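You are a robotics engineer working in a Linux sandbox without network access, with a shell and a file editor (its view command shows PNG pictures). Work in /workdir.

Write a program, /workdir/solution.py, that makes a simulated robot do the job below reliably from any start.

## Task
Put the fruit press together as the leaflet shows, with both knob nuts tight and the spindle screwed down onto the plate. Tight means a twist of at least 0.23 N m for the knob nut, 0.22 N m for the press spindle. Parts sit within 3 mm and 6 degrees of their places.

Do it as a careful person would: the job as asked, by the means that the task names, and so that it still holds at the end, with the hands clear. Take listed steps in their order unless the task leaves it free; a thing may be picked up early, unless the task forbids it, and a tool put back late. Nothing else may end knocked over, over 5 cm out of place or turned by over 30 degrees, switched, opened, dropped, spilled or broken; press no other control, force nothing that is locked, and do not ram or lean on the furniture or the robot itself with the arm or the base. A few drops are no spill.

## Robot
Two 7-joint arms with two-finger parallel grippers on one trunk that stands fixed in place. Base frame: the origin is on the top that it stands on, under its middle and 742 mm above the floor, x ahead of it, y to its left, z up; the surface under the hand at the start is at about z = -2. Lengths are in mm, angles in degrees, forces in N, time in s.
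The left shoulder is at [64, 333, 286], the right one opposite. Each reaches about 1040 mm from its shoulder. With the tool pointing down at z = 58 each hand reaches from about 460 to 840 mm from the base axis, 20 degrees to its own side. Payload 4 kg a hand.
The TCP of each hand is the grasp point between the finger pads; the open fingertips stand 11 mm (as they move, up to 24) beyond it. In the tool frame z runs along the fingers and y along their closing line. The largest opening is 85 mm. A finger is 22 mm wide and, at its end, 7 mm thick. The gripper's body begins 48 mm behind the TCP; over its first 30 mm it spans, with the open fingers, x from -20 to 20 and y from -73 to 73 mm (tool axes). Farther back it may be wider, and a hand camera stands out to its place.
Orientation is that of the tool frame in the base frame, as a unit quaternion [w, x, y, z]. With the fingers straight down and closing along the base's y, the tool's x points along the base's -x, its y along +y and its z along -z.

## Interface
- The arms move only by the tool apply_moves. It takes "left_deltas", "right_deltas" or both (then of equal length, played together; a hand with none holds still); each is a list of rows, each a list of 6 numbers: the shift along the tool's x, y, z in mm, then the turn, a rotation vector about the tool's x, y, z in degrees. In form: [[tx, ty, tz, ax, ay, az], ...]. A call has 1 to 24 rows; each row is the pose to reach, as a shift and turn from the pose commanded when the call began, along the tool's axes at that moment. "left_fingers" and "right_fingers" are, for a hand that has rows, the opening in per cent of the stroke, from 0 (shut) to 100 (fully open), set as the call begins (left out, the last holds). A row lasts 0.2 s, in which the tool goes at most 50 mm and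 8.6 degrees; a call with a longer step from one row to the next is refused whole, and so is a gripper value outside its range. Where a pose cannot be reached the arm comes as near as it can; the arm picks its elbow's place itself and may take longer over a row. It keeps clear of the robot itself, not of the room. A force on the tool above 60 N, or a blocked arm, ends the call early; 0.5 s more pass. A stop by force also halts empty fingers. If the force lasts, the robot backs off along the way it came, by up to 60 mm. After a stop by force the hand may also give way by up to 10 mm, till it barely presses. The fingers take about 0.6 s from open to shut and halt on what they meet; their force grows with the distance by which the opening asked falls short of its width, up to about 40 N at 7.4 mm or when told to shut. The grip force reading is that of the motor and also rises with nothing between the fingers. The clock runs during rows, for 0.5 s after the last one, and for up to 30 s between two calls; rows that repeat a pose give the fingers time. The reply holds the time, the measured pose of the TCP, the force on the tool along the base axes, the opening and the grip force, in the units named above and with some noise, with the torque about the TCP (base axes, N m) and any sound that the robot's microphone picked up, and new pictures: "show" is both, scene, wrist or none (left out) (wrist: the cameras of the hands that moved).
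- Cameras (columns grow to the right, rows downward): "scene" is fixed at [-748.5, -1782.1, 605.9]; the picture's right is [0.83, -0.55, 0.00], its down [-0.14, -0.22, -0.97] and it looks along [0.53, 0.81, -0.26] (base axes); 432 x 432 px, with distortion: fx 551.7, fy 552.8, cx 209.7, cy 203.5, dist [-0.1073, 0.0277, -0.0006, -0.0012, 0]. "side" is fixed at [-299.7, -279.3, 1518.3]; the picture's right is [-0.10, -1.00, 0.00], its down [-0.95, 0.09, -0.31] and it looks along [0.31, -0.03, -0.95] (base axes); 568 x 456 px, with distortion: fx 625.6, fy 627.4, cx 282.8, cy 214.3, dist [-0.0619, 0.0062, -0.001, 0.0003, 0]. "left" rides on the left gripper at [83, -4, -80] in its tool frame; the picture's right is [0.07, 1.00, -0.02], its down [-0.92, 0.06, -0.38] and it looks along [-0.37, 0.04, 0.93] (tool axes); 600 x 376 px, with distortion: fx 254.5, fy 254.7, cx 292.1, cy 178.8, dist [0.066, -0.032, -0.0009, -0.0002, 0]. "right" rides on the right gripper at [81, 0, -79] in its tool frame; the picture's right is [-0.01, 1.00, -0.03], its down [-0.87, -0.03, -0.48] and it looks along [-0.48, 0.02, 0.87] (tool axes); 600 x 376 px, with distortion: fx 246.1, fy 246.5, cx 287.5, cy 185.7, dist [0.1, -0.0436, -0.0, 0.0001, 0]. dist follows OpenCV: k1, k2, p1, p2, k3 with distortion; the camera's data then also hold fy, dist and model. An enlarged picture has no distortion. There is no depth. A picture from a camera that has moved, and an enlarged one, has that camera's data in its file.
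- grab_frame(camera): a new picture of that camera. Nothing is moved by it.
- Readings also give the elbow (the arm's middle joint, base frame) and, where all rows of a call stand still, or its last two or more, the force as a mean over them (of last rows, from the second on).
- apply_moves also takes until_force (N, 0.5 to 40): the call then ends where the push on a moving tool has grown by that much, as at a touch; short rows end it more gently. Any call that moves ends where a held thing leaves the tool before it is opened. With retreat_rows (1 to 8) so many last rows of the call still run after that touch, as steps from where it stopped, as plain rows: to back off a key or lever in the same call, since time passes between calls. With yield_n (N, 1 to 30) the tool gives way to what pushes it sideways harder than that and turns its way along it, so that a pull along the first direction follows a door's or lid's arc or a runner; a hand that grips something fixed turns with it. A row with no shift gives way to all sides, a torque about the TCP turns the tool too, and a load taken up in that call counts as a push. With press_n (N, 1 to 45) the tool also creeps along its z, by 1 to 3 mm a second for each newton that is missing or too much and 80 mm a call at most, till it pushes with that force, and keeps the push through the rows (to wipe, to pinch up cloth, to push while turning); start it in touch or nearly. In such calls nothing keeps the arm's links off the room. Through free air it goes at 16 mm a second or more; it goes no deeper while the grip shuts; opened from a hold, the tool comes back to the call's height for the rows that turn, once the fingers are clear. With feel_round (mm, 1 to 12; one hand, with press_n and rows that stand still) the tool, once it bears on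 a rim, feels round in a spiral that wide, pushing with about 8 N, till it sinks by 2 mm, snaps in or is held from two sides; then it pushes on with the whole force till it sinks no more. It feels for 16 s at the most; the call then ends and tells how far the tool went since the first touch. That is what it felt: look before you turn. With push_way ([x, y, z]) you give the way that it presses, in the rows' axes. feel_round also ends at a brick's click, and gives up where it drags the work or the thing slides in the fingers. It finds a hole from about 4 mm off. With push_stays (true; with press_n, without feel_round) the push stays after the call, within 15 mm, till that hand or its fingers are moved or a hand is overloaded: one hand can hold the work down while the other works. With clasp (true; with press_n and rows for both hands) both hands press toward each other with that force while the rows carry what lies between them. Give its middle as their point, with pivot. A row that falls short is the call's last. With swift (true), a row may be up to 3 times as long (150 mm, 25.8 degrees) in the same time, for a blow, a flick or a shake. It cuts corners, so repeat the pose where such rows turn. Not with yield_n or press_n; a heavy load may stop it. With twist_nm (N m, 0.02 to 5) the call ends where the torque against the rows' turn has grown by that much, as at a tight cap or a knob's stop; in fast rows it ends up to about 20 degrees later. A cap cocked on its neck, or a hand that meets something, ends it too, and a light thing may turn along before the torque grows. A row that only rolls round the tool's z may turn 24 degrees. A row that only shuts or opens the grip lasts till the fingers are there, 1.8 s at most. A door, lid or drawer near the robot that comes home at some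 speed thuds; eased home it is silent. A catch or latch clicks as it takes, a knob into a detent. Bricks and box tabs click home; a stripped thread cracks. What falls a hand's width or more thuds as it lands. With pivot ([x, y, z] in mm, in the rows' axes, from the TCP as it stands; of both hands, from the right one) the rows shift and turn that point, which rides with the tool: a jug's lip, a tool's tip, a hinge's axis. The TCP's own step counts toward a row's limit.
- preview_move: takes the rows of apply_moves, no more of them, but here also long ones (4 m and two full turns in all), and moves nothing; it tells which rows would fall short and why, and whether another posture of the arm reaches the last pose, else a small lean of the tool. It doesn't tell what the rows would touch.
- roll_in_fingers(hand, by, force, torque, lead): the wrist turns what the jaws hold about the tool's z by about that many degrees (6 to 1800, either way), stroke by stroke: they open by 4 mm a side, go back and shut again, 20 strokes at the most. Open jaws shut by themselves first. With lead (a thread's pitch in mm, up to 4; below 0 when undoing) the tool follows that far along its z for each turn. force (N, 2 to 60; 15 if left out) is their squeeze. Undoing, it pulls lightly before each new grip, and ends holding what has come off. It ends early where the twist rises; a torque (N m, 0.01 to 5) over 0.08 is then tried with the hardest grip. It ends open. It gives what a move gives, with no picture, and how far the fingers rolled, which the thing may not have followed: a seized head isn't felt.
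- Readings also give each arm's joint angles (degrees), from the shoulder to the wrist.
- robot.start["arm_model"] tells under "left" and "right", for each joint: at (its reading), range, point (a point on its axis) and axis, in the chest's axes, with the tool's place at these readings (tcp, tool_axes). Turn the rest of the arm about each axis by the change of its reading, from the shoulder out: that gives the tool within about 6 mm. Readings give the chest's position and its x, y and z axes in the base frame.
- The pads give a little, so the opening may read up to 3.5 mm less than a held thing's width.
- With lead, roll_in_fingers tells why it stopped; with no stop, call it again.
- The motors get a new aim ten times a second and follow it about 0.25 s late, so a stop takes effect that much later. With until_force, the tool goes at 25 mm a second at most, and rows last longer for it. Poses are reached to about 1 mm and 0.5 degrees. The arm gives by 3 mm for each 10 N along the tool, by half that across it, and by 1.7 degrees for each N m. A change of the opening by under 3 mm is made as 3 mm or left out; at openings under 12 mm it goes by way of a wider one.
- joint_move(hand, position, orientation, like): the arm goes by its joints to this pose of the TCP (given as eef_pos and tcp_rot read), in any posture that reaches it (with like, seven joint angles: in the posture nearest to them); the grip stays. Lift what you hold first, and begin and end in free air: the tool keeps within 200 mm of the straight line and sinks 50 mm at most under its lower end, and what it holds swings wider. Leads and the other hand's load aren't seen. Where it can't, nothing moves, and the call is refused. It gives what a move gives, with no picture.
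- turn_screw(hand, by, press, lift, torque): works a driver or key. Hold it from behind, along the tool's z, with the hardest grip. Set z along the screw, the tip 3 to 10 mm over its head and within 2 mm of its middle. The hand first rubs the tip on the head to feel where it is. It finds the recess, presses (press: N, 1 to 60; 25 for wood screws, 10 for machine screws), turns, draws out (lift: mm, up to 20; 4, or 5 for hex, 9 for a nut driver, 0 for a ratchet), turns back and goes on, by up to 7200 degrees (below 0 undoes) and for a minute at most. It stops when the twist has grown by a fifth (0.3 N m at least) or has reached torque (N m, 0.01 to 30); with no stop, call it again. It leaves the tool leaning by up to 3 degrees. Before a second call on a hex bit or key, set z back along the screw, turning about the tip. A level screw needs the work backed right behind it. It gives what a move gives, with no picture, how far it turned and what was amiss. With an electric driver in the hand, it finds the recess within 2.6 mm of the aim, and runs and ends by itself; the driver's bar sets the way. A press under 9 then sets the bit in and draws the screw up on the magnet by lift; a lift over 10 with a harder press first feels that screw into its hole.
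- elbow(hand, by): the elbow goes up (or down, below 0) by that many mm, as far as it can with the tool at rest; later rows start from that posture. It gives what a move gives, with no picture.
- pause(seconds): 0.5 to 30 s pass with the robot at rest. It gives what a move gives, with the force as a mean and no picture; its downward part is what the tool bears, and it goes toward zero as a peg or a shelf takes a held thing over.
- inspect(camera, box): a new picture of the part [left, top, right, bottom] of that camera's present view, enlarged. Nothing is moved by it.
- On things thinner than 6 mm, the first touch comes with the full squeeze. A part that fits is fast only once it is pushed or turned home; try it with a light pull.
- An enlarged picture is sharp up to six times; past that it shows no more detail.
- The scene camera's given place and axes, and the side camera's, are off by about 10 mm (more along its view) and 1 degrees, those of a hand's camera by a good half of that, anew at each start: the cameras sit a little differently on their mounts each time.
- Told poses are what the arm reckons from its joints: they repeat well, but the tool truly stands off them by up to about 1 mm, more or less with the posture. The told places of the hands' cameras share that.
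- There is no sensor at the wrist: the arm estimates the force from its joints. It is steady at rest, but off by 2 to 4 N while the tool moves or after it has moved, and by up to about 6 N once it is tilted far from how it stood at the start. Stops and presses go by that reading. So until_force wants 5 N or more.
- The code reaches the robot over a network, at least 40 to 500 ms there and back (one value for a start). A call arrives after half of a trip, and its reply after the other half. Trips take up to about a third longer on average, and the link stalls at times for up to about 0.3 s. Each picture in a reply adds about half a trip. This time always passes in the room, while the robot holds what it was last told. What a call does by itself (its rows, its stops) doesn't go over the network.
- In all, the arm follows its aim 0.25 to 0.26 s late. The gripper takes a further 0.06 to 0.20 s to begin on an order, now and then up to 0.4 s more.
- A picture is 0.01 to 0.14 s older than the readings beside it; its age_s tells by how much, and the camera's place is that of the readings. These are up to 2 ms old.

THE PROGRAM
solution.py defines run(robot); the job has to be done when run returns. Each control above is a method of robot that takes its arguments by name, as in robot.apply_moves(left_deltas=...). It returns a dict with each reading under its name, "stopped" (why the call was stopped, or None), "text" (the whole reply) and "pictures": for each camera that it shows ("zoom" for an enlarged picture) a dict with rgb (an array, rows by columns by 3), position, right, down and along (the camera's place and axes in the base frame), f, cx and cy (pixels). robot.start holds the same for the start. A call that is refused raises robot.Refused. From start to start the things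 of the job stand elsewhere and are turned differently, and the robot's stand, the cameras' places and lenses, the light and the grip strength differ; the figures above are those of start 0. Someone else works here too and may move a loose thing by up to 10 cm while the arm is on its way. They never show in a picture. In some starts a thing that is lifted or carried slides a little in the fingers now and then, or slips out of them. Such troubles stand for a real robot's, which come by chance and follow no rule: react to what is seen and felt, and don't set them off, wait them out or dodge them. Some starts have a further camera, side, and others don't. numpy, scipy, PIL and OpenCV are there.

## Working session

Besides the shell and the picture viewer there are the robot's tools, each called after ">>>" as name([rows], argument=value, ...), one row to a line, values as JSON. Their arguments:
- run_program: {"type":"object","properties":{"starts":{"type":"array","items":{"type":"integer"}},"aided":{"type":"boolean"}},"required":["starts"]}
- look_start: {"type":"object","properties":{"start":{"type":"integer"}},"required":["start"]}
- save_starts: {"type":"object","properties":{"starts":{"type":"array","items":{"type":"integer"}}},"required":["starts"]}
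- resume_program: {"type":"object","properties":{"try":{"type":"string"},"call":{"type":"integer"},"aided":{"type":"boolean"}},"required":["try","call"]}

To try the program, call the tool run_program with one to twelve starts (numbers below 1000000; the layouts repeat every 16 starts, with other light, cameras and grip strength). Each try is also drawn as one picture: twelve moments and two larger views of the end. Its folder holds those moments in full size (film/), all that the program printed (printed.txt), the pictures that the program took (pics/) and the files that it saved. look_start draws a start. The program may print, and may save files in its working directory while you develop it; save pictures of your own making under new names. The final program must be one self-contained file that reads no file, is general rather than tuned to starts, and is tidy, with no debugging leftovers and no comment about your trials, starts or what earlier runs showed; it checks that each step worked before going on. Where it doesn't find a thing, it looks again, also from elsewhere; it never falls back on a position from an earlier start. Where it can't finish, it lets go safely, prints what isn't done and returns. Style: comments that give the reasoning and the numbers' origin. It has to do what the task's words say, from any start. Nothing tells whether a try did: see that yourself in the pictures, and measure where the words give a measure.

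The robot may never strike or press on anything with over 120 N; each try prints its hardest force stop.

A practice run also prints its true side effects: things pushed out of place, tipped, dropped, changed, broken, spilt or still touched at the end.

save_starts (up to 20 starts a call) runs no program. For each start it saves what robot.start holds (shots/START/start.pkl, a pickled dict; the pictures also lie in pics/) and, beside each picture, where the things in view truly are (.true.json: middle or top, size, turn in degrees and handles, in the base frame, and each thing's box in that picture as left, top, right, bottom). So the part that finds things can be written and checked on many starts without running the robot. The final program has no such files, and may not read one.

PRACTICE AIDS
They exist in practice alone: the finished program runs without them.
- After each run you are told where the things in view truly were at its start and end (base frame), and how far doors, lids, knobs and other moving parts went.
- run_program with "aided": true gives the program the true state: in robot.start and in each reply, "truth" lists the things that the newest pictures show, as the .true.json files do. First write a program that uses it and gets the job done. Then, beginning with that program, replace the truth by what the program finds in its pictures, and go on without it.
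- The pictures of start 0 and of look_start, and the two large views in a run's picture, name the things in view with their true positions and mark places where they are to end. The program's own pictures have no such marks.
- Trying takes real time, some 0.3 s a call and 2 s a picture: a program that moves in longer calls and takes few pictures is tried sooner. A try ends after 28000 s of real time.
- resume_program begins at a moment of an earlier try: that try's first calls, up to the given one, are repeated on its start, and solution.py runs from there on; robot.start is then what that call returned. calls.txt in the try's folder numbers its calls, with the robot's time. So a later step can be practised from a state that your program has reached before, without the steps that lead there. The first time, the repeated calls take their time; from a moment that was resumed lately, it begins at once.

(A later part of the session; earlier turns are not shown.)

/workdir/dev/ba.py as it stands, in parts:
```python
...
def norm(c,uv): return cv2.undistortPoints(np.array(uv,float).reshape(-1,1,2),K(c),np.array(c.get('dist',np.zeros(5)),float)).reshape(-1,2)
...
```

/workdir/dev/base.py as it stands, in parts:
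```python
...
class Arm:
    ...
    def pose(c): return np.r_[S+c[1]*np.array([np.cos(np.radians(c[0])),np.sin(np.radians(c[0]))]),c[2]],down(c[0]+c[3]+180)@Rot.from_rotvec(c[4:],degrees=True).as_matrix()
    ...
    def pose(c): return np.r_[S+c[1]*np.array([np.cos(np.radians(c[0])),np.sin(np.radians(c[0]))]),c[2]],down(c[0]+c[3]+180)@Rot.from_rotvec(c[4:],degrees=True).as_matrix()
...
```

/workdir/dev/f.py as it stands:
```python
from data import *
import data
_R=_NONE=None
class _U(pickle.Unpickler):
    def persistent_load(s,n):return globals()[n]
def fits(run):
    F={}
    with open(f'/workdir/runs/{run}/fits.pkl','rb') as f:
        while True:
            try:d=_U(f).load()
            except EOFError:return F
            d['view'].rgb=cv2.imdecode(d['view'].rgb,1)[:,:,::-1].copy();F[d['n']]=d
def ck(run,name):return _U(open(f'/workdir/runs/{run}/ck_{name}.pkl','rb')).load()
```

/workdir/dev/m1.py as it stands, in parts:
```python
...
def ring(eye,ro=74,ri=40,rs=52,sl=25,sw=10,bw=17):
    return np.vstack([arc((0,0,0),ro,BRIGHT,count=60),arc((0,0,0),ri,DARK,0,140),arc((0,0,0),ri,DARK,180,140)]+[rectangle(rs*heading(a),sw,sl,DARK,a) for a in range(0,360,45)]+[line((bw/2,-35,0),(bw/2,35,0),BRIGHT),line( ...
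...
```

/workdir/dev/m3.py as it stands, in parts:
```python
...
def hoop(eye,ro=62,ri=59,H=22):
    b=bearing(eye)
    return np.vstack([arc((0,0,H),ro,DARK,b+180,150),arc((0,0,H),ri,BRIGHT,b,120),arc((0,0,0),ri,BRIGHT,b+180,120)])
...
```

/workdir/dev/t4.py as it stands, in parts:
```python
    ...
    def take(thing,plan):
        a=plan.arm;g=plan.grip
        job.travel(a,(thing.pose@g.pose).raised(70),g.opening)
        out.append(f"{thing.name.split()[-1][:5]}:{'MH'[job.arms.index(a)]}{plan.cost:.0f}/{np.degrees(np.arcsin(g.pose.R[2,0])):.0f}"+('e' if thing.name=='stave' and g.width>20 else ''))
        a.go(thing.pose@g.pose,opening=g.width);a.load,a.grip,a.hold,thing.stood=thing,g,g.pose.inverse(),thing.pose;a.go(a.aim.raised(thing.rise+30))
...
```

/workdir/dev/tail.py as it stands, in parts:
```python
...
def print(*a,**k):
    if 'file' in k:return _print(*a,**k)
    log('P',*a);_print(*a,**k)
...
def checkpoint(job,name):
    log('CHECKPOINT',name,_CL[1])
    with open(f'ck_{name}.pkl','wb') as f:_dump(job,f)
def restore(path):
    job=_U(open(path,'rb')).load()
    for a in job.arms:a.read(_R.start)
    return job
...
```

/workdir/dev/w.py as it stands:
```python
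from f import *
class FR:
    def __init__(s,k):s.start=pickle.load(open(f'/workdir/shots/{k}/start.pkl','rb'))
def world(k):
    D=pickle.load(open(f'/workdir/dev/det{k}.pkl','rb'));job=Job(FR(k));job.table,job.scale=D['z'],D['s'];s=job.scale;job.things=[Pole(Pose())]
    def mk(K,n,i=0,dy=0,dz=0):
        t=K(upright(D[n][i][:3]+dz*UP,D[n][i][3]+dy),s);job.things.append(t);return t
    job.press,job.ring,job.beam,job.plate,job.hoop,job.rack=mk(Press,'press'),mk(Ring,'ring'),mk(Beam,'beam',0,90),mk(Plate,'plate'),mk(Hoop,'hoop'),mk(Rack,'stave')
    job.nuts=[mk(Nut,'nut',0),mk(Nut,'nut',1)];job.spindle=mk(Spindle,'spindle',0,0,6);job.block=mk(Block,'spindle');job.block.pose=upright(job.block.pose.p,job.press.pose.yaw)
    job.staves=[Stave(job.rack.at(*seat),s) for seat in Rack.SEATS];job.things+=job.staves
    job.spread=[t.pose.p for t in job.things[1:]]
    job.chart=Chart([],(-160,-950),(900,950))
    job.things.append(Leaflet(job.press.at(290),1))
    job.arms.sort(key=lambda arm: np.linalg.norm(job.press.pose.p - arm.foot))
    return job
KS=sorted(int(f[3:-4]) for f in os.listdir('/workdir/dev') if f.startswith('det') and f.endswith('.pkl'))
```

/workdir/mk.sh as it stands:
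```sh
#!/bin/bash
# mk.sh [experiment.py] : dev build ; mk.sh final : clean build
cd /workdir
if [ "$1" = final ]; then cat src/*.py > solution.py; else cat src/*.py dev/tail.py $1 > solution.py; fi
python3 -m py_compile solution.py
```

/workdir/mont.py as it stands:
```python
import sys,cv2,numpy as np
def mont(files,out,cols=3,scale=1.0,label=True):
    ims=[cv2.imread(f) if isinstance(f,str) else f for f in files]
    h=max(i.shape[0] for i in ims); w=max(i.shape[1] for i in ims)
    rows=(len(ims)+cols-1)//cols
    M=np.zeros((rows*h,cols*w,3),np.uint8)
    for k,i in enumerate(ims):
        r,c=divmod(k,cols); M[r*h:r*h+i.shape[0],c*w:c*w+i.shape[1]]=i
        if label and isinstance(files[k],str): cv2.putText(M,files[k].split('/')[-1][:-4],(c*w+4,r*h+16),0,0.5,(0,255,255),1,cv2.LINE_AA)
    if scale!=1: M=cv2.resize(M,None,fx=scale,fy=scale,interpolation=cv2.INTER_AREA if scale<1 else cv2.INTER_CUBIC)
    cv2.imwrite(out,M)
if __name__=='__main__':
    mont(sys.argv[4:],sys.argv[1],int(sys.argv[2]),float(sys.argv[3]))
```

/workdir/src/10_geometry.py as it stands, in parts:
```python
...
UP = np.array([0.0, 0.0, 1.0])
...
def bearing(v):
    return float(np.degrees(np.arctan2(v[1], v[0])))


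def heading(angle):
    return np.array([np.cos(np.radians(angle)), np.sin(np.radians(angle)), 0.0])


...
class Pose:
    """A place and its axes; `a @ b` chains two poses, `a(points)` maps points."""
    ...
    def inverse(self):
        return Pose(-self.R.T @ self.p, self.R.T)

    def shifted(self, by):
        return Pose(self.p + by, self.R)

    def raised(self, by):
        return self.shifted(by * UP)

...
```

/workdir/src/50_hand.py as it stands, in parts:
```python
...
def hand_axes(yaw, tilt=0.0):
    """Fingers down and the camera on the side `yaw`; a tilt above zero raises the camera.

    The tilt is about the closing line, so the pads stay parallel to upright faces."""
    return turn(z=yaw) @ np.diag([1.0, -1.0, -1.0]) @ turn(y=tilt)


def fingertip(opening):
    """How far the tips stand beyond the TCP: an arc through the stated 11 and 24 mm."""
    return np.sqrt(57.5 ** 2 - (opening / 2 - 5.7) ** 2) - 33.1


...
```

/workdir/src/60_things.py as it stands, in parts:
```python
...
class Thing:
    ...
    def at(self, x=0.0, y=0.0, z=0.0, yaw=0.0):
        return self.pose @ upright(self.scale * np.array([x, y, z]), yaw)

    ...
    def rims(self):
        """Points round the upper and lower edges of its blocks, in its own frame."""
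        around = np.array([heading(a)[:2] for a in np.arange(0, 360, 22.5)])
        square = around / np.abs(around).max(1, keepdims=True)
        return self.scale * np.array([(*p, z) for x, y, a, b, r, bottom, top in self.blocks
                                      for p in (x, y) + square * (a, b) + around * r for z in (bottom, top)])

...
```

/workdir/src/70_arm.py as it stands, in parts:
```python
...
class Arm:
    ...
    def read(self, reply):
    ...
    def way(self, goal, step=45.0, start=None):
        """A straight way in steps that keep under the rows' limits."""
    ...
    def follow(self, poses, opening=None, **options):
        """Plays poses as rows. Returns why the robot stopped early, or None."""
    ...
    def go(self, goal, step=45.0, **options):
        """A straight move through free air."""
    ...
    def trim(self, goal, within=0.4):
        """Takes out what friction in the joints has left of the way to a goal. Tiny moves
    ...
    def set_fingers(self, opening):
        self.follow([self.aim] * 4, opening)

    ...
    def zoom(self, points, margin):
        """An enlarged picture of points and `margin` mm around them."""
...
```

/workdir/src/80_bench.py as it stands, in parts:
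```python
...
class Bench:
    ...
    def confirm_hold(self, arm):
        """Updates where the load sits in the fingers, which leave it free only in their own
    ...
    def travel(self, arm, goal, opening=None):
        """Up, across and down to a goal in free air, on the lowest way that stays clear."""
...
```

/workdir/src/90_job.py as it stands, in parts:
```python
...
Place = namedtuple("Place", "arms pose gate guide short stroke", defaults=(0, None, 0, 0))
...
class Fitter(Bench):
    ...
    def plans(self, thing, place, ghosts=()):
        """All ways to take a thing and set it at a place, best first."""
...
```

```bash
cd /workdir && sed -n 50,70p runs/024_start2/log.txt | cut -c1-200; cd runs/024_start2; python3 ../../mont.py ../../v/a.png 3 0.9 f080.jpg f086.jpg f087.jpg f088.jpg f091.jpg f094.jpg; cd ../..; cat > dev/q.py <<'EOF'
from w import *
F=fits('024_start2')
for n in (80,85,86,87,89,91,93,95):
    print(n,[(t['name'],t['centre'],t['size'],t['tilt'],t['foot_top_z']) for t in F[n]['truth'] if t['name'] in ('iron hoop','stave ring')],[(t['centre'],t['tilt']) for t in F[n]['truth'] if t['name']=='stave'][:3])
EOF
python3 dev/q.py
```

```text
[46 155s]     apply l (8, [-3.1, -0.8, 31.5, -0.1, 0.0, 0.8]) {'until_force': 12} -> [351.7, 489.7, 67.1] F [-0.4, 0.7, -1.1] Tz 0.03 op 25.6 0.0 q3 -1.8 q7 131.1  
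[47 155s]   fit 7 stave ring  0.98 225 x [ 0.05 -0.06  0.16  0.    0.   -0.01] at [350.81 482.22  -1.71] yaw -3.8 lean 0.0
[48 158s]     apply l (9, [-3.2, -0.1, 37.7, -0.0, 0.0, 0.0]) {'until_force': 12} -> [351.0, 489.2, 28.6] F [2.1, 0.8, 1.3] Tz 0.1 op 25.6 0.1 q3 -2.7 q7 131.4  
[49 160s]     apply l (4, [0.0, 0.0, 0.0, 0.0, 0.0, 0.0]) {'left_fingers': 0.0} -> [351.1, 489.1, 29.0] F [0.4, 0.6, -1.2] Tz 0.09 op 15.4 80.6 q3 -2.7 q7 131.4  
[50 163s]     apply l (7, [4.8, 0.0, -54.8, 0.0, 0.0, 0.0])  -> [351.4, 489.4, 85.0] F [0.4, 0.1, -2.5] Tz 0.18 op 15.4 81.0 q3 -2.6 q7 129.8  
[51 163s]   fit 8 stave ring HELD 0.96 195 x [-0.05  0.3   0.4   0.    0.26  0.11] at [350.79 482.56  53.89] yaw -3.9 lean 0.1
[52 165s]     apply l (7, [15.2, 0.0, -174.0, 0.0, 0.0, 0.0])  -> [350.9, 489.3, 201.0] F [1.4, -0.4, -0.2] Tz -0.01 op 0.0 65.1 q3 -1.0 q7 128.5 stopped in row 5 (left hand): the held thing left the 
[52 165s] P Trouble with the stave ring: the stave ring slipped out of the fingers
[53 167s]     apply l (4, [0.0, 0.0, 0.0, 0.0, 0.0, 0.0]) {'left_fingers': 23.5} -> [350.9, 489.2, 200.9] F [1.7, -0.5, -0.1] Tz -0.03 op 19.8 0.0 q3 -1.0 q7 128.5  
[54 169s]     apply l (7, [5.8, 0.1, -69.8, 0.0, 0.0, 0.0])  -> [351.0, 488.9, 271.2] F [1.2, -0.2, -3.8] Tz 0.03 op 19.8 0.0 q3 -0.9 q7 127.5  
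[54 169s] TAKE stave ring [350.34 482.5   -1.71] left cost 8.1 grip [-0.   -7.12 31.01] yaw 90 tilt 5
[55 180s]     joint l   -> [349.3, 475.5, 191.6] F [0.2, 1.8, 1.7] Tz 0.22 op 19.8 0.0 q3 1.4 q7 -66.8  
[56 182s]     apply l (8, [-8.1, 0.0, 92.2, 0.0, 0.0, 0.0]) {'left_fingers': 29.8} -> [349.8, 475.4, 99.2] F [-0.2, 0.8, 0.2] Tz 0.13 op 25.0 0.0 q3 2.9 q7 -69.1  
[57 182s]   fit 9 stave ring  0.99 235 x [-2.11  1.06  0.39  0.    0.    1.16] at [348.31 483.71  -1.32] yaw -2.7 lean 0.0
[58 185s]     apply l (8, [-1.7, -2.0, 31.6, 0.1, 0.0, -1.2]) {'until_force': 12} -> [347.6, 476.4, 67.5] F [0.6, 0.0, 0.0] Tz 0.19 op 25.0 0.0 q3 4.2 q7 -70.5  
[59 185s]   fit 10 stave ring  0.97 227 x [-0.09  0.09 -0.12  0.    0.    0.01] at [348.22 483.8   -1.44] yaw -2.7 lean 0.0
[60 188s]     apply l (9, [-3.2, -0.1, 38.0, 0.0, 0.0, -0.0]) {'until_force': 12} -> [348.1, 476.8, 29.5] F [3.1, 1.8, 0.6] Tz 0.14 op 25.0 0.1 q3 5.2 q7 -70.9  
[61 190s]     apply l (4, [0.0, 0.0, 0.0, 0.0, 0.0, 0.0]) {'left_fingers': 0.0} -> [348.1, 476.6, 29.8] F [0.7, 1.6, -1.7] Tz 0.13 op 15.4 80.9 q3 5.1 q7 -70.9  
[62 193s]     apply l (7, [4.8, 0.0, -54.8, 0.0, 0.0, 0.0])  -> [348.0, 476.4, 84.3] F [2.2, -0.7, -5.1] Tz 0.09 op 15.4 80.7 q3 4.6 q7 -69.4  
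[63 193s]   fit 11 stave ring HELD 0.94 198 x [-0.02 -0.21 -0.3  -0.06 -0.26  0.08] at [347.94 483.48  53.33] yaw -2.9 lean 0.3
[64 196s]     apply l (7, [15.2, 0.0, -173.5, 0.0, 0.0, 0.0])  -> [347.6, 476.9, 258.6] F [2.7, -1.1, -2.4] Tz 0.02 op 15.4 80.4 q3 2.4 q7 -66.5  
80 [('stave ring', [397.0, 212.0, 35.0], [142.0, 163.0, 22.0], 0, [24.0, 46.0]), ('iron hoop', [334.0, -195.0, 9.0], [119.0, 119.0, 21.0], 0, [-1.0, 20.0])] [([396.0, 266.0, 85.0], 0), ([357.0, 258.0, 85.0], 0), ([335.0, 224.0, 85.0], 0)]
85 [('stave ring', [397.0, 212.0, 35.0], [142.0, 163.0, 22.0], 0, [24.0, 46.0]), ('iron hoop', [387.0, 215.0, 158.0], [119.0, 119.0, 21.0], 0, [147.0, 169.0])] [([396.0, 266.0, 85.0], 0), ([357.0, 258.0, 85.0], 0), ([335.0, 224.0, 85.0], 0)]
86 [('stave ring', [397.0, 212.0, 35.0], [142.0, 163.0, 22.0], 0, [24.0, 46.0]), ('iron hoop', [387.0, 214.0, 143.0], [119.0, 119.0, 21.0], 0, [133.0, 154.0])] [([396.0, 266.0, 85.0], 0), ([357.0, 258.0, 85.0], 0), ([335.0, 224.0, 85.0], 0)]
87 [('stave ring', [397.0, 212.0, 35.0], [142.0, 163.0, 22.0], 0, [24.0, 46.0]), ('iron hoop', [380.0, 208.0, 139.0], [119.0, 119.0, 21.0], 5, [122.0, 156.0])] [([395.0, 263.0, 86.0], 4), ([357.0, 257.0, 85.0], 2), ([335.0, 224.0, 85.0], 0)]
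89 [('stave ring', [398.0, 213.0, 35.0], [142.0, 163.0, 22.0], 0, [24.0, 46.0]), ('iron hoop', [383.0, 219.0, 122.0], [119.0, 119.0, 21.0], 8, [102.0, 141.0])] [([397.0, 267.0, 85.0], 0), ([357.0, 258.0, 85.0], 0), ([336.0, 224.0, 85.0], 1)]
91 [('stave ring', [398.0, 213.0, 35.0], [142.0, 163.0, 22.0], 0, [24.0, 46.0]), ('iron hoop', [383.0, 219.0, 122.0], [119.0, 119.0, 21.0], 8, [102.0, 141.0])] [([397.0, 267.0, 85.0], 0), ([357.0, 258.0, 85.0], 0), ([336.0, 224.0, 85.0], 1)]
93 [('stave ring', [398.0, 213.0, 35.0], [142.0, 163.0, 22.0], 0, [24.0, 46.0]), ('iron hoop', [383.0, 219.0, 122.0], [119.0, 119.0, 21.0], 8, [102.0, 141.0])] [([397.0, 267.0, 85.0], 0), ([357.0, 258.0, 85.0], 0), ([336.0, 224.0, 85.0], 1)]
95 [('stave ring', [398.0, 213.0, 35.0], [142.0, 163.0, 22.0], 0, [24.0, 46.0]), ('iron hoop', [383.0, 219.0, 122.0], [119.0, 119.0, 21.0], 8, [102.0, 141.0])] [([397.0, 267.0, 85.0], 0), ([357.0, 258.0, 85.0], 0), ([336.0, 224.0, 85.0], 1)]
```

View /workdir/v/a.png

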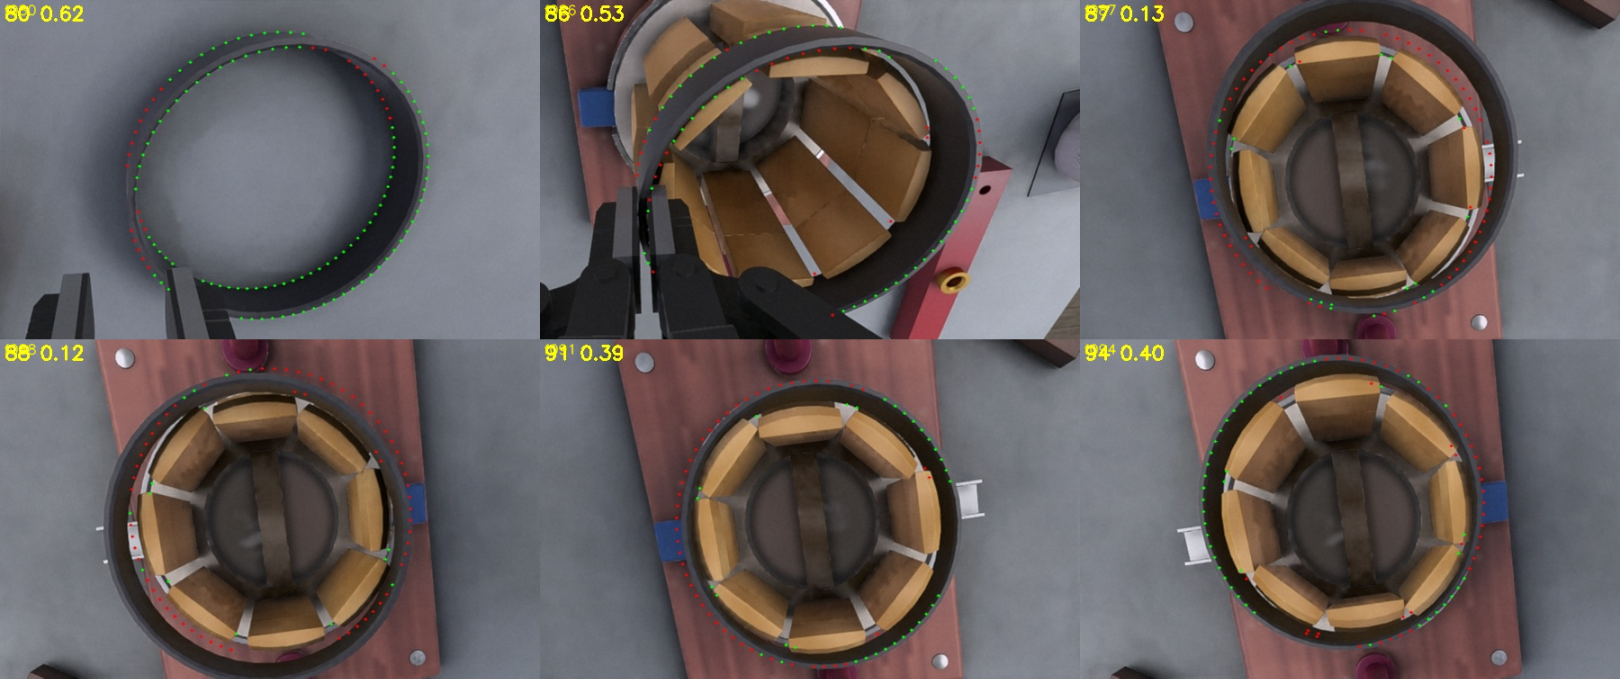

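```bash
cd /workdir && cat > dev/x.py <<'EOF'
def tr(robot,job,s):
    arm=job.arms[0];r=robot.grab_frame(camera=arm.name);c=job.ring.pose.p
    T=r['truth'];h=[t for t in T if t['name']=='iron hoop']
    st=sorted((round((bearing(np.array(t['centre'])-c)-job.ring.pose.yaw)%360/45)%8,round(np.linalg.norm((t['centre']-c)[:2])-55.3*job.scale),t['tilt']) for t in T if t['name']=='stave')
    print(s,h and ((h[0]['centre']-c-(88+11.1)*job.scale*UP).round(),h[0]['tilt']),' '.join(f'{a}:{b}/{t}' for a,b,t in st if t),arm.pose.p[2],arm.force)
def main(robot):
    job=restore('/workdir/runs/024_start2/ck_hoop.pkl');arm=job.arms[0];hoop=job.hoop
    place=Place(job.arms, job.ring.at(z=88), 35 * job.scale, job.ring, 26.5 * job.scale)
    plan=job.plans(hoop,place)[0];job.take(hoop,plan)
    ab=lambda h:plan.goal.raised(h)@arm.hold.inverse()
    job.travel(arm,ab(60));job.confirm_hold(arm);arm.go(ab(38),6);arm.trim(ab(38));print('grip at',(bearing(arm.pose.p-job.ring.pose.p)-job.ring.pose.yaw)%360)
    checkpoint(job,'above');tr(robot,job,'above')
    for h in (28,24,22,20,18):
        arm.follow(arm.way(ab(h),2)+[ab(h)]);tr(robot,job,h)
    arm.load=None;arm.set_fingers(13);tr(robot,job,'open');arm.go(arm.aim.raised(50),10);tr(robot,job,'up')
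EOF
./mk.sh dev/x.py
```

```text
(no output)
```

>>> resume_program(try="024_start2", call=260, aided=true)

```text
start 2: the program ran to its end; ended at 618 s after 31 calls; force stops 0; side effects: none; picture: runs/025_start2/film.png
truly, at the start (base frame, mm): stave ring middle [361.0, 482.0, 10.0], turned -93.0 degrees; stave middle [199.0, 136.0, 59.0], turned 47.0 degrees; stave middle [166.0, 101.0, 59.0], turned 47.0 degrees; stave middle [133.0, 66.0, 59.0], turned 50.0 degrees; stave middle [100.0, 31.0, 59.0], turned 42.0 degrees; stave middle [242.0, 95.0, 59.0], turned -133.0 degrees; stave middle [209.0, 60.0, 59.0], turned -133.0 degrees; stave middle [176.0, 25.0, 59.0], turned -133.0 degrees; stave middle [144.0, -10.0, 59.0], turned -133.0 degrees; iron hoop middle [334.0, -195.0, 9.0], turned -114.0 degrees; pressing plate middle [521.0, 636.0, 48.0], turned -102.0 degrees; cross beam middle [194.0, 442.0, 14.0], turned -97.0 degrees; knob nut middle [238.0, 705.0, 8.0], turned -90.0 degrees; knob nut middle [430.0, 670.0, 8.0], turned -83.0 degrees; press spindle middle [498.0, -45.0, 51.0], turned 33.0 degrees; spindle block middle [498.0, -45.0, 19.0], turned -115.0 degrees
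truly, at the end (base frame, mm): stave ring middle [397.0, 212.0, 35.0], turned -100.0 degrees; stave middle [395.0, 264.0, 85.0], turned -11.0 degrees; stave middle [358.0, 257.0, 85.0], turned 34.0 degrees; stave middle [335.0, 224.0, 85.0], turned 79.0 degrees; stave middle [344.0, 184.0, 85.0], turned 124.0 degrees; stave middle [377.0, 162.0, 85.0], turned 170.0 degrees; stave middle [417.0, 171.0, 85.0], turned -145.0 degrees; stave middle [436.0, 205.0, 85.0], turned -100.0 degrees; stave middle [428.0, 242.0, 85.0], turned -55.0 degrees; iron hoop middle [382.0, 209.0, 138.0], turned -84.0 degrees; pressing plate middle [521.0, 636.0, 48.0], turned -102.0 degrees; cross beam middle [194.0, 442.0, 14.0], turned -97.0 degrees; knob nut middle [238.0, 705.0, 8.0], turned -90.0 degrees; knob nut middle [430.0, 670.0, 8.0], turned -83.0 degrees; press spindle middle [498.0, -45.0, 51.0], turned 33.0 degrees; leaflet middle [709.0, 259.0, 126.0], turned -98.0 degrees
grip at 359.64723772461116
above (array([-0.,  0., 38.]), 0)  181.3 [ 1.1 -0.4 -0.7]
28 (array([ 1.,  0., 28.]), 0)  171.1 [ 0.9  1.2 -1.7]
24 (array([ 1.,  0., 25.]), 0)  168.5 [1.8 2.5 0.1]
22 (array([ 1.,  0., 25.]), 0)  168.0 [0.8 2.1 4.4]
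20 (array([ 1.,  0., 24.]), 1)  166.7 [-0.1  0.8  8.2]
18 (array([-0., -1., 24.]), 1)  165.6 [-0.2  1.3  9.8]
open (array([-4., -5., 21.]), 3) 0:-2/2 1:-3/4 2:-2/3 3:-1/2 165.8 [0.5 2.5 1.4]
up (array([-4., -5., 20.]), 4) 0:-2/3 1:-3/4 2:-2/3 3:-1/1 211.3 [ 0.4 -0.6 -1.5]
```

```bash
cd /workdir && python3 - <<'EOF'
s=open('dev/x.py').read()
s=s[:s.index('def main')].replace('arm.pose.p[2],arm.force)','arm.pose.p[2],arm.force,arm.torque)')+'''def main(robot):
    job=restore('/workdir/runs/024_start2/ck_hoop.pkl');arm=job.arms[0];hoop=job.hoop
    R=hand_axes(job.ring.pose.yaw-90)
    p=Pose(job.ring.at(50,0,123).p+fingertip(0)*UP,R);job.travel(arm,p.raised(40),0);arm.go(p.raised(5));arm.follow([arm.aim]*10,press_n=6);print('tip on top',arm.pose.p-p.p,arm.force);arm.go(p.raised(40))
    place=Place(job.arms, job.ring.at(z=88), 35 * job.scale, job.ring, 26.5 * job.scale)
    plan=job.plans(hoop,place)[0];job.take(hoop,plan)
    ab=lambda h,a=0,r=0:plan.goal.raised(h).shifted(r*heading(a+job.ring.pose.yaw))@arm.hold.inverse()
    job.travel(arm,ab(60));job.confirm_hold(arm);arm.go(ab(38),6);arm.trim(ab(38));print('tip contact expected at',p.p[2])
    for a,r in ((0,0),(0,2.5),(90,2.5),(180,2.5),(270,2.5)):
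        arm.go(ab(36,a,r),6);tr(robot,job,f'above {a} {r}')
        arm.follow(arm.way(ab(19,a,r),2)+[ab(19,a,r)]*2);tr(robot,job,'  down');arm.zoom(hoop.pose(hoop.rims()),5)
        arm.go(ab(36,a,r),6)
'''
open('dev/x.py','w').write(s)
EOF
./mk.sh dev/x.py
```

```text
(no output)
```

>>> resume_program(try="024_start2", call=260, aided=true)

```text
start 2: the program ran to its end; ended at 644 s after 49 calls; force stops 0; side effects: fp hoop is still touched; picture: runs/026_start2/film.png
truly, at the start (base frame, mm): stave ring middle [361.0, 482.0, 10.0], turned -93.0 degrees; stave middle [199.0, 136.0, 59.0], turned 47.0 degrees; stave middle [166.0, 101.0, 59.0], turned 47.0 degrees; stave middle [133.0, 66.0, 59.0], turned 50.0 degrees; stave middle [100.0, 31.0, 59.0], turned 42.0 degrees; stave middle [242.0, 95.0, 59.0], turned -133.0 degrees; stave middle [209.0, 60.0, 59.0], turned -133.0 degrees; stave middle [176.0, 25.0, 59.0], turned -133.0 degrees; stave middle [144.0, -10.0, 59.0], turned -133.0 degrees; iron hoop middle [334.0, -195.0, 9.0], turned -114.0 degrees; pressing plate middle [521.0, 636.0, 48.0], turned -102.0 degrees; cross beam middle [194.0, 442.0, 14.0], turned -97.0 degrees; knob nut middle [238.0, 705.0, 8.0], turned -90.0 degrees; knob nut middle [430.0, 670.0, 8.0], turned -83.0 degrees; press spindle middle [498.0, -45.0, 51.0], turned 33.0 degrees; spindle block middle [498.0, -45.0, 19.0], turned -115.0 degrees
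truly, at the end (base frame, mm): stave ring middle [397.0, 211.0, 35.0], turned -100.0 degrees; stave middle [396.0, 265.0, 85.0], turned -11.0 degrees; stave middle [357.0, 257.0, 85.0], turned 34.0 degrees; stave middle [335.0, 223.0, 85.0], turned 79.0 degrees; stave middle [344.0, 183.0, 85.0], turned 125.0 degrees; stave middle [378.0, 161.0, 85.0], turned 170.0 degrees; stave middle [418.0, 170.0, 85.0], turned -145.0 degrees; stave middle [439.0, 204.0, 98.0], turned -100.0 degrees; stave middle [430.0, 243.0, 85.0], turned -55.0 degrees; iron hoop middle [385.0, 212.0, 154.0], turned -85.0 degrees; pressing plate middle [521.0, 636.0, 48.0], turned -102.0 degrees; cross beam middle [194.0, 442.0, 14.0], turned -97.0 degrees; knob nut middle [238.0, 705.0, 8.0], turned -90.0 degrees; knob nut middle [430.0, 670.0, 8.0], turned -83.0 degrees; press spindle middle [498.0, -45.0, 51.0], turned 33.0 degrees; leaflet middle [709.0, 259.0, 126.0], turned -98.0 degrees
tip on top [ 0.1  -0.02  0.53] [-0.9  1.3  6. ]
tip contact expected at 164.67026939978328
above 0 0 (array([ 1.,  0., 36.]), 0)  178.9 [ 1.7 -0.1 -1.5] [0.28 0.1  0.08]
  down (array([ 1.,  0., 24.]), 1)  166.3 [0.5 0.9 7.7] [0.2  0.42 0.22]
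above 0 2.5 (array([ 2.,  0., 36.]), 1)  178.2 [-1.1  2.  -3.4] [-0.28  0.25  0.15]
  down (array([ 3., -1., 24.]), 2)  165.4 [-1.   0.7  7.3] [0.23 0.49 0.2 ]
above 90 2.5 (array([ 1.,  2., 37.]), 1) 1:2/1 179.3 [ 0.1  0.1 -4.3] [-0.19 -0.09  0.13]
  down (array([ 1.,  1., 24.]), 1) 1:2/1 165.9 [ 2.8 -0.5  5. ] [-0.16  0.62  0.19]
above 180 2.5 (array([-2.,  1., 37.]), 1) 1:-1/2 179.2 [ 2.2  1.9 -3.9] [-0.2   0.18 -0.09]
  down (array([-1.,  0., 24.]), 0) 1:-1/1 165.7 [-0.1 -0.3  7. ] [0.17 0.12 0.14]
above 270 2.5 (array([-1., -2., 37.]), 1) 1:-2/1 179.0 [ 0.7  3.9 -1.8] [-0.17  0.2   0.17]
  down (array([-0., -2., 23.]), 1)  165.6 [0.8 3.1 7.1] [0.1  0.38 0.21]
```

```bash
cd /workdir/runs/026_start2 && ls pics/*.png film | tr '\n' ' '; tail -12 log.txt | cut -c1-200; python3 ../../mont.py ../../v/a.png 2 1.3 $(ls pics/*zoom.png | tail -4)
```

```text
pics/301_zoom.png pics/309_zoom.png pics/311_zoom.png pics/315_zoom.png pics/320_zoom.png pics/323_left.png pics/325_left.png pics/326_zoom.png pics/329_left.png pics/331_left.png pics/332_zoom.png pics/335_left.png pics/337_left.png pics/338_zoom.png pics/341_left.png pics/344_left.png pics/345_zoom.png pics/348_left.png pics/350_left.png pics/351_zoom.png  film: 00_568s.png 01_568s.png 02_599s.png 03_599s.png 04_599s.png 05_599s.png 06_631s.png 07_631s.png 08_631s.png 09_631s.png 10_644s.png 11_644s.png [37 629s]     apply l (4, [-0.1, 0.2, -17.0, 0.0, 0.0, 0.0])  -> [442.9, 205.6, 178.7] F [-0.1, 0.9, -3.5] Tz 0.08 op 3.8 77.3 q3 -0.3 q7 82.3  
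[38 630s]     apply l (2, [2.5, 2.5, 0.0, 0.0, 0.0, 0.0])  -> [440.6, 203.9, 179.2] F [2.2, 1.9, -3.9] Tz -0.09 op 3.8 77.1 q3 -0.3 q7 81.6  
[39 630s] P above 180 2.5 (array([-2.,  1., 37.]), 1) 1:-1/2 179.2 [ 2.2  1.9 -3.9] [-0.2   0.18 -0.09]
[40 634s]     apply l (11, [0.1, -0.2, 17.0, 0.0, 0.0, 0.0])  -> [441.1, 203.1, 165.7] F [-0.1, -0.3, 7.0] Tz 0.14 op 3.8 76.7 q3 -0.5 q7 81.9  
[41 634s] P   down (array([-1.,  0., 24.]), 0) 1:-1/1 165.7 [-0.1 -0.3  7. ] [0.17 0.12 0.14]
[43 636s]     apply l (4, [-0.1, 0.2, -17.0, 0.0, 0.0, 0.0])  -> [440.4, 203.1, 178.8] F [-0.3, 0.7, -5.3] Tz 0.04 op 3.8 76.7 q3 -0.7 q7 81.9  
[44 638s]     apply l (2, [2.5, -2.5, -0.0, 0.0, 0.0, 0.0])  -> [442.0, 201.0, 179.0] F [0.7, 3.9, -1.8] Tz 0.17 op 3.8 76.9 q3 -0.6 q7 81.4  
[45 638s] P above 270 2.5 (array([-1., -2., 37.]), 1) 1:-2/1 179.0 [ 0.7  3.9 -1.8] [-0.17  0.2   0.17]
[46 641s]     apply l (11, [0.1, -0.2, 17.0, 0.0, 0.0, 0.0])  -> [443.1, 200.2, 165.6] F [0.8, 3.1, 7.1] Tz 0.21 op 3.8 77.9 q3 -0.7 q7 81.1  
[47 641s] P   down (array([-0., -2., 23.]), 1)  165.6 [0.8 3.1 7.1] [0.1  0.38 0.21]
[49 644s]     apply l (4, [-0.1, 0.2, -17.0, 0.0, 0.0, 0.0])  -> [442.1, 200.7, 178.8] F [2.7, 1.0, -4.5] Tz 0.04 op 3.8 77.5 q3 -0.9 q7 81.2  
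[49 644s] real 118 cpu 2
```

View /workdir/v/a.png

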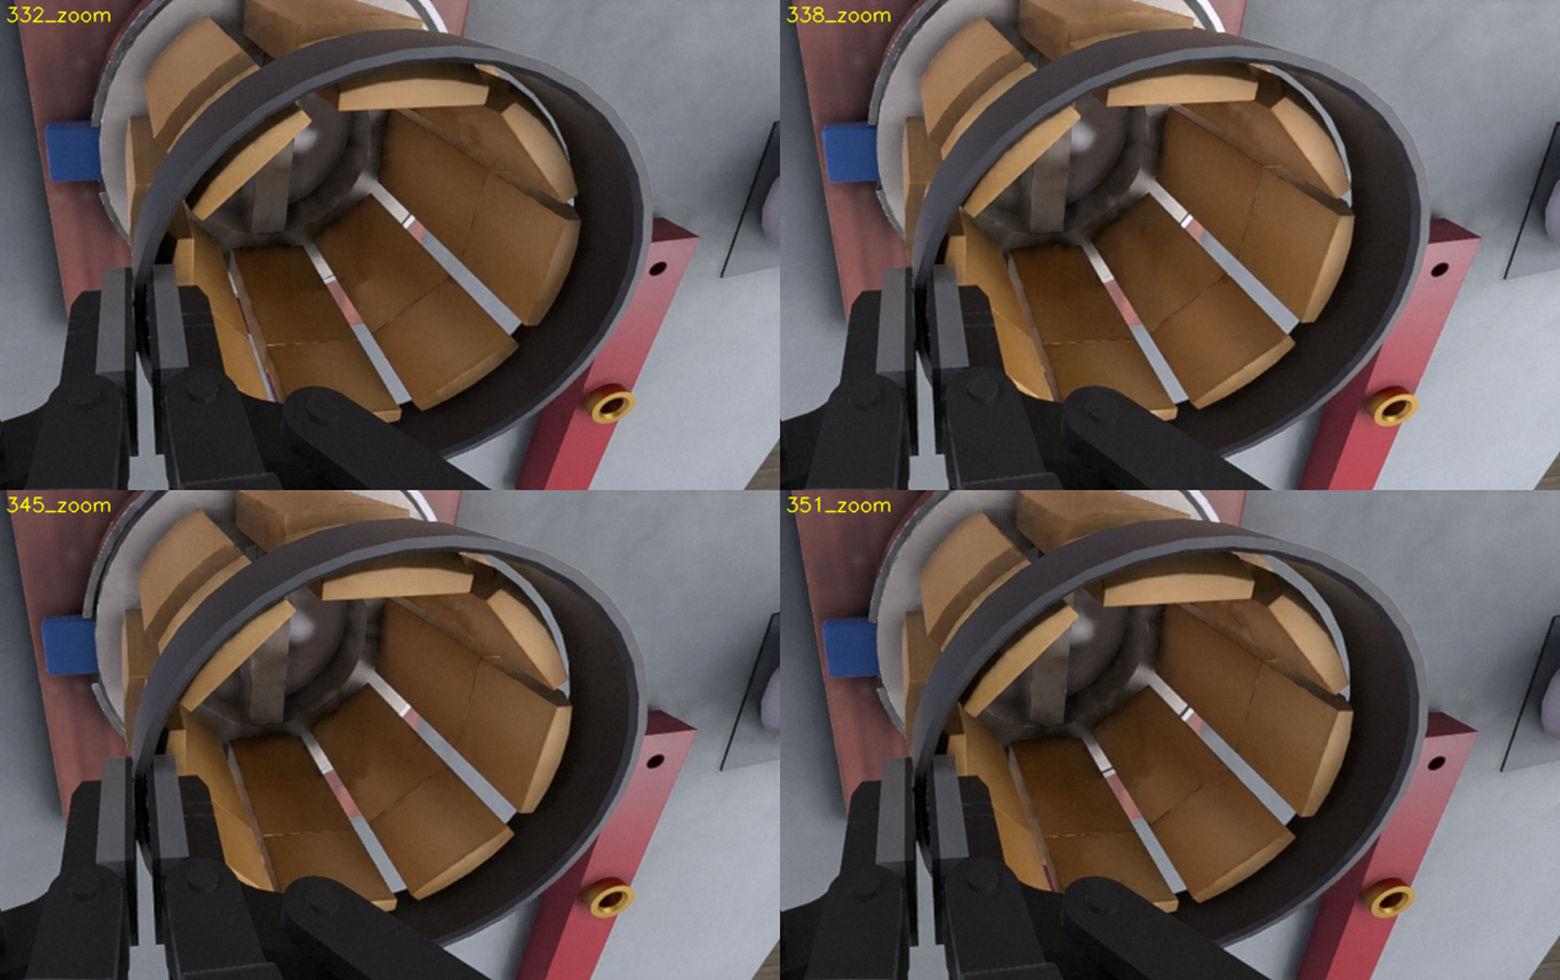

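```bash
cd /workdir && wc -l src/*.py dev/*.py && cat mk.sh
```

```text
    85 src/10_geometry.py
    91 src/20_view.py
   140 src/30_edges.py
    72 src/40_search.py
    53 src/50_hand.py
   291 src/60_things.py
   212 src/70_arm.py
   276 src/80_bench.py
   384 src/90_job.py
    25 dev/ba.py
    29 dev/ba2.py
   139 dev/base.py
    27 dev/d1.py
    10 dev/d2.py
    10 dev/d3.py
    17 dev/d4.py
    59 dev/data.py
    31 dev/e1.py
    21 dev/e2.py
    46 dev/e3.py
    34 dev/e4.py
    22 dev/e5.py
    23 dev/e6.py
    24 dev/e7.py
    13 dev/f.py
    21 dev/m1.py
    13 dev/m2.py
    28 dev/m3.py
    29 dev/m4.py
    14 dev/m5.py
     4 dev/q.py
    15 dev/t1.py
    21 dev/t2.py
    14 dev/t3.py
    42 dev/t4.py
    17 dev/t5.py
    93 dev/tail.py
    16 dev/w.py
    17 dev/x.py
  2478 total
#!/bin/bash
# mk.sh [experiment.py] : dev build ; mk.sh final : clean build
cd /workdir
if [ "$1" = final ]; then cat src/*.py > solution.py; else cat src/*.py dev/tail.py $1 > solution.py; fi
python3 -m py_compile solution.py
```

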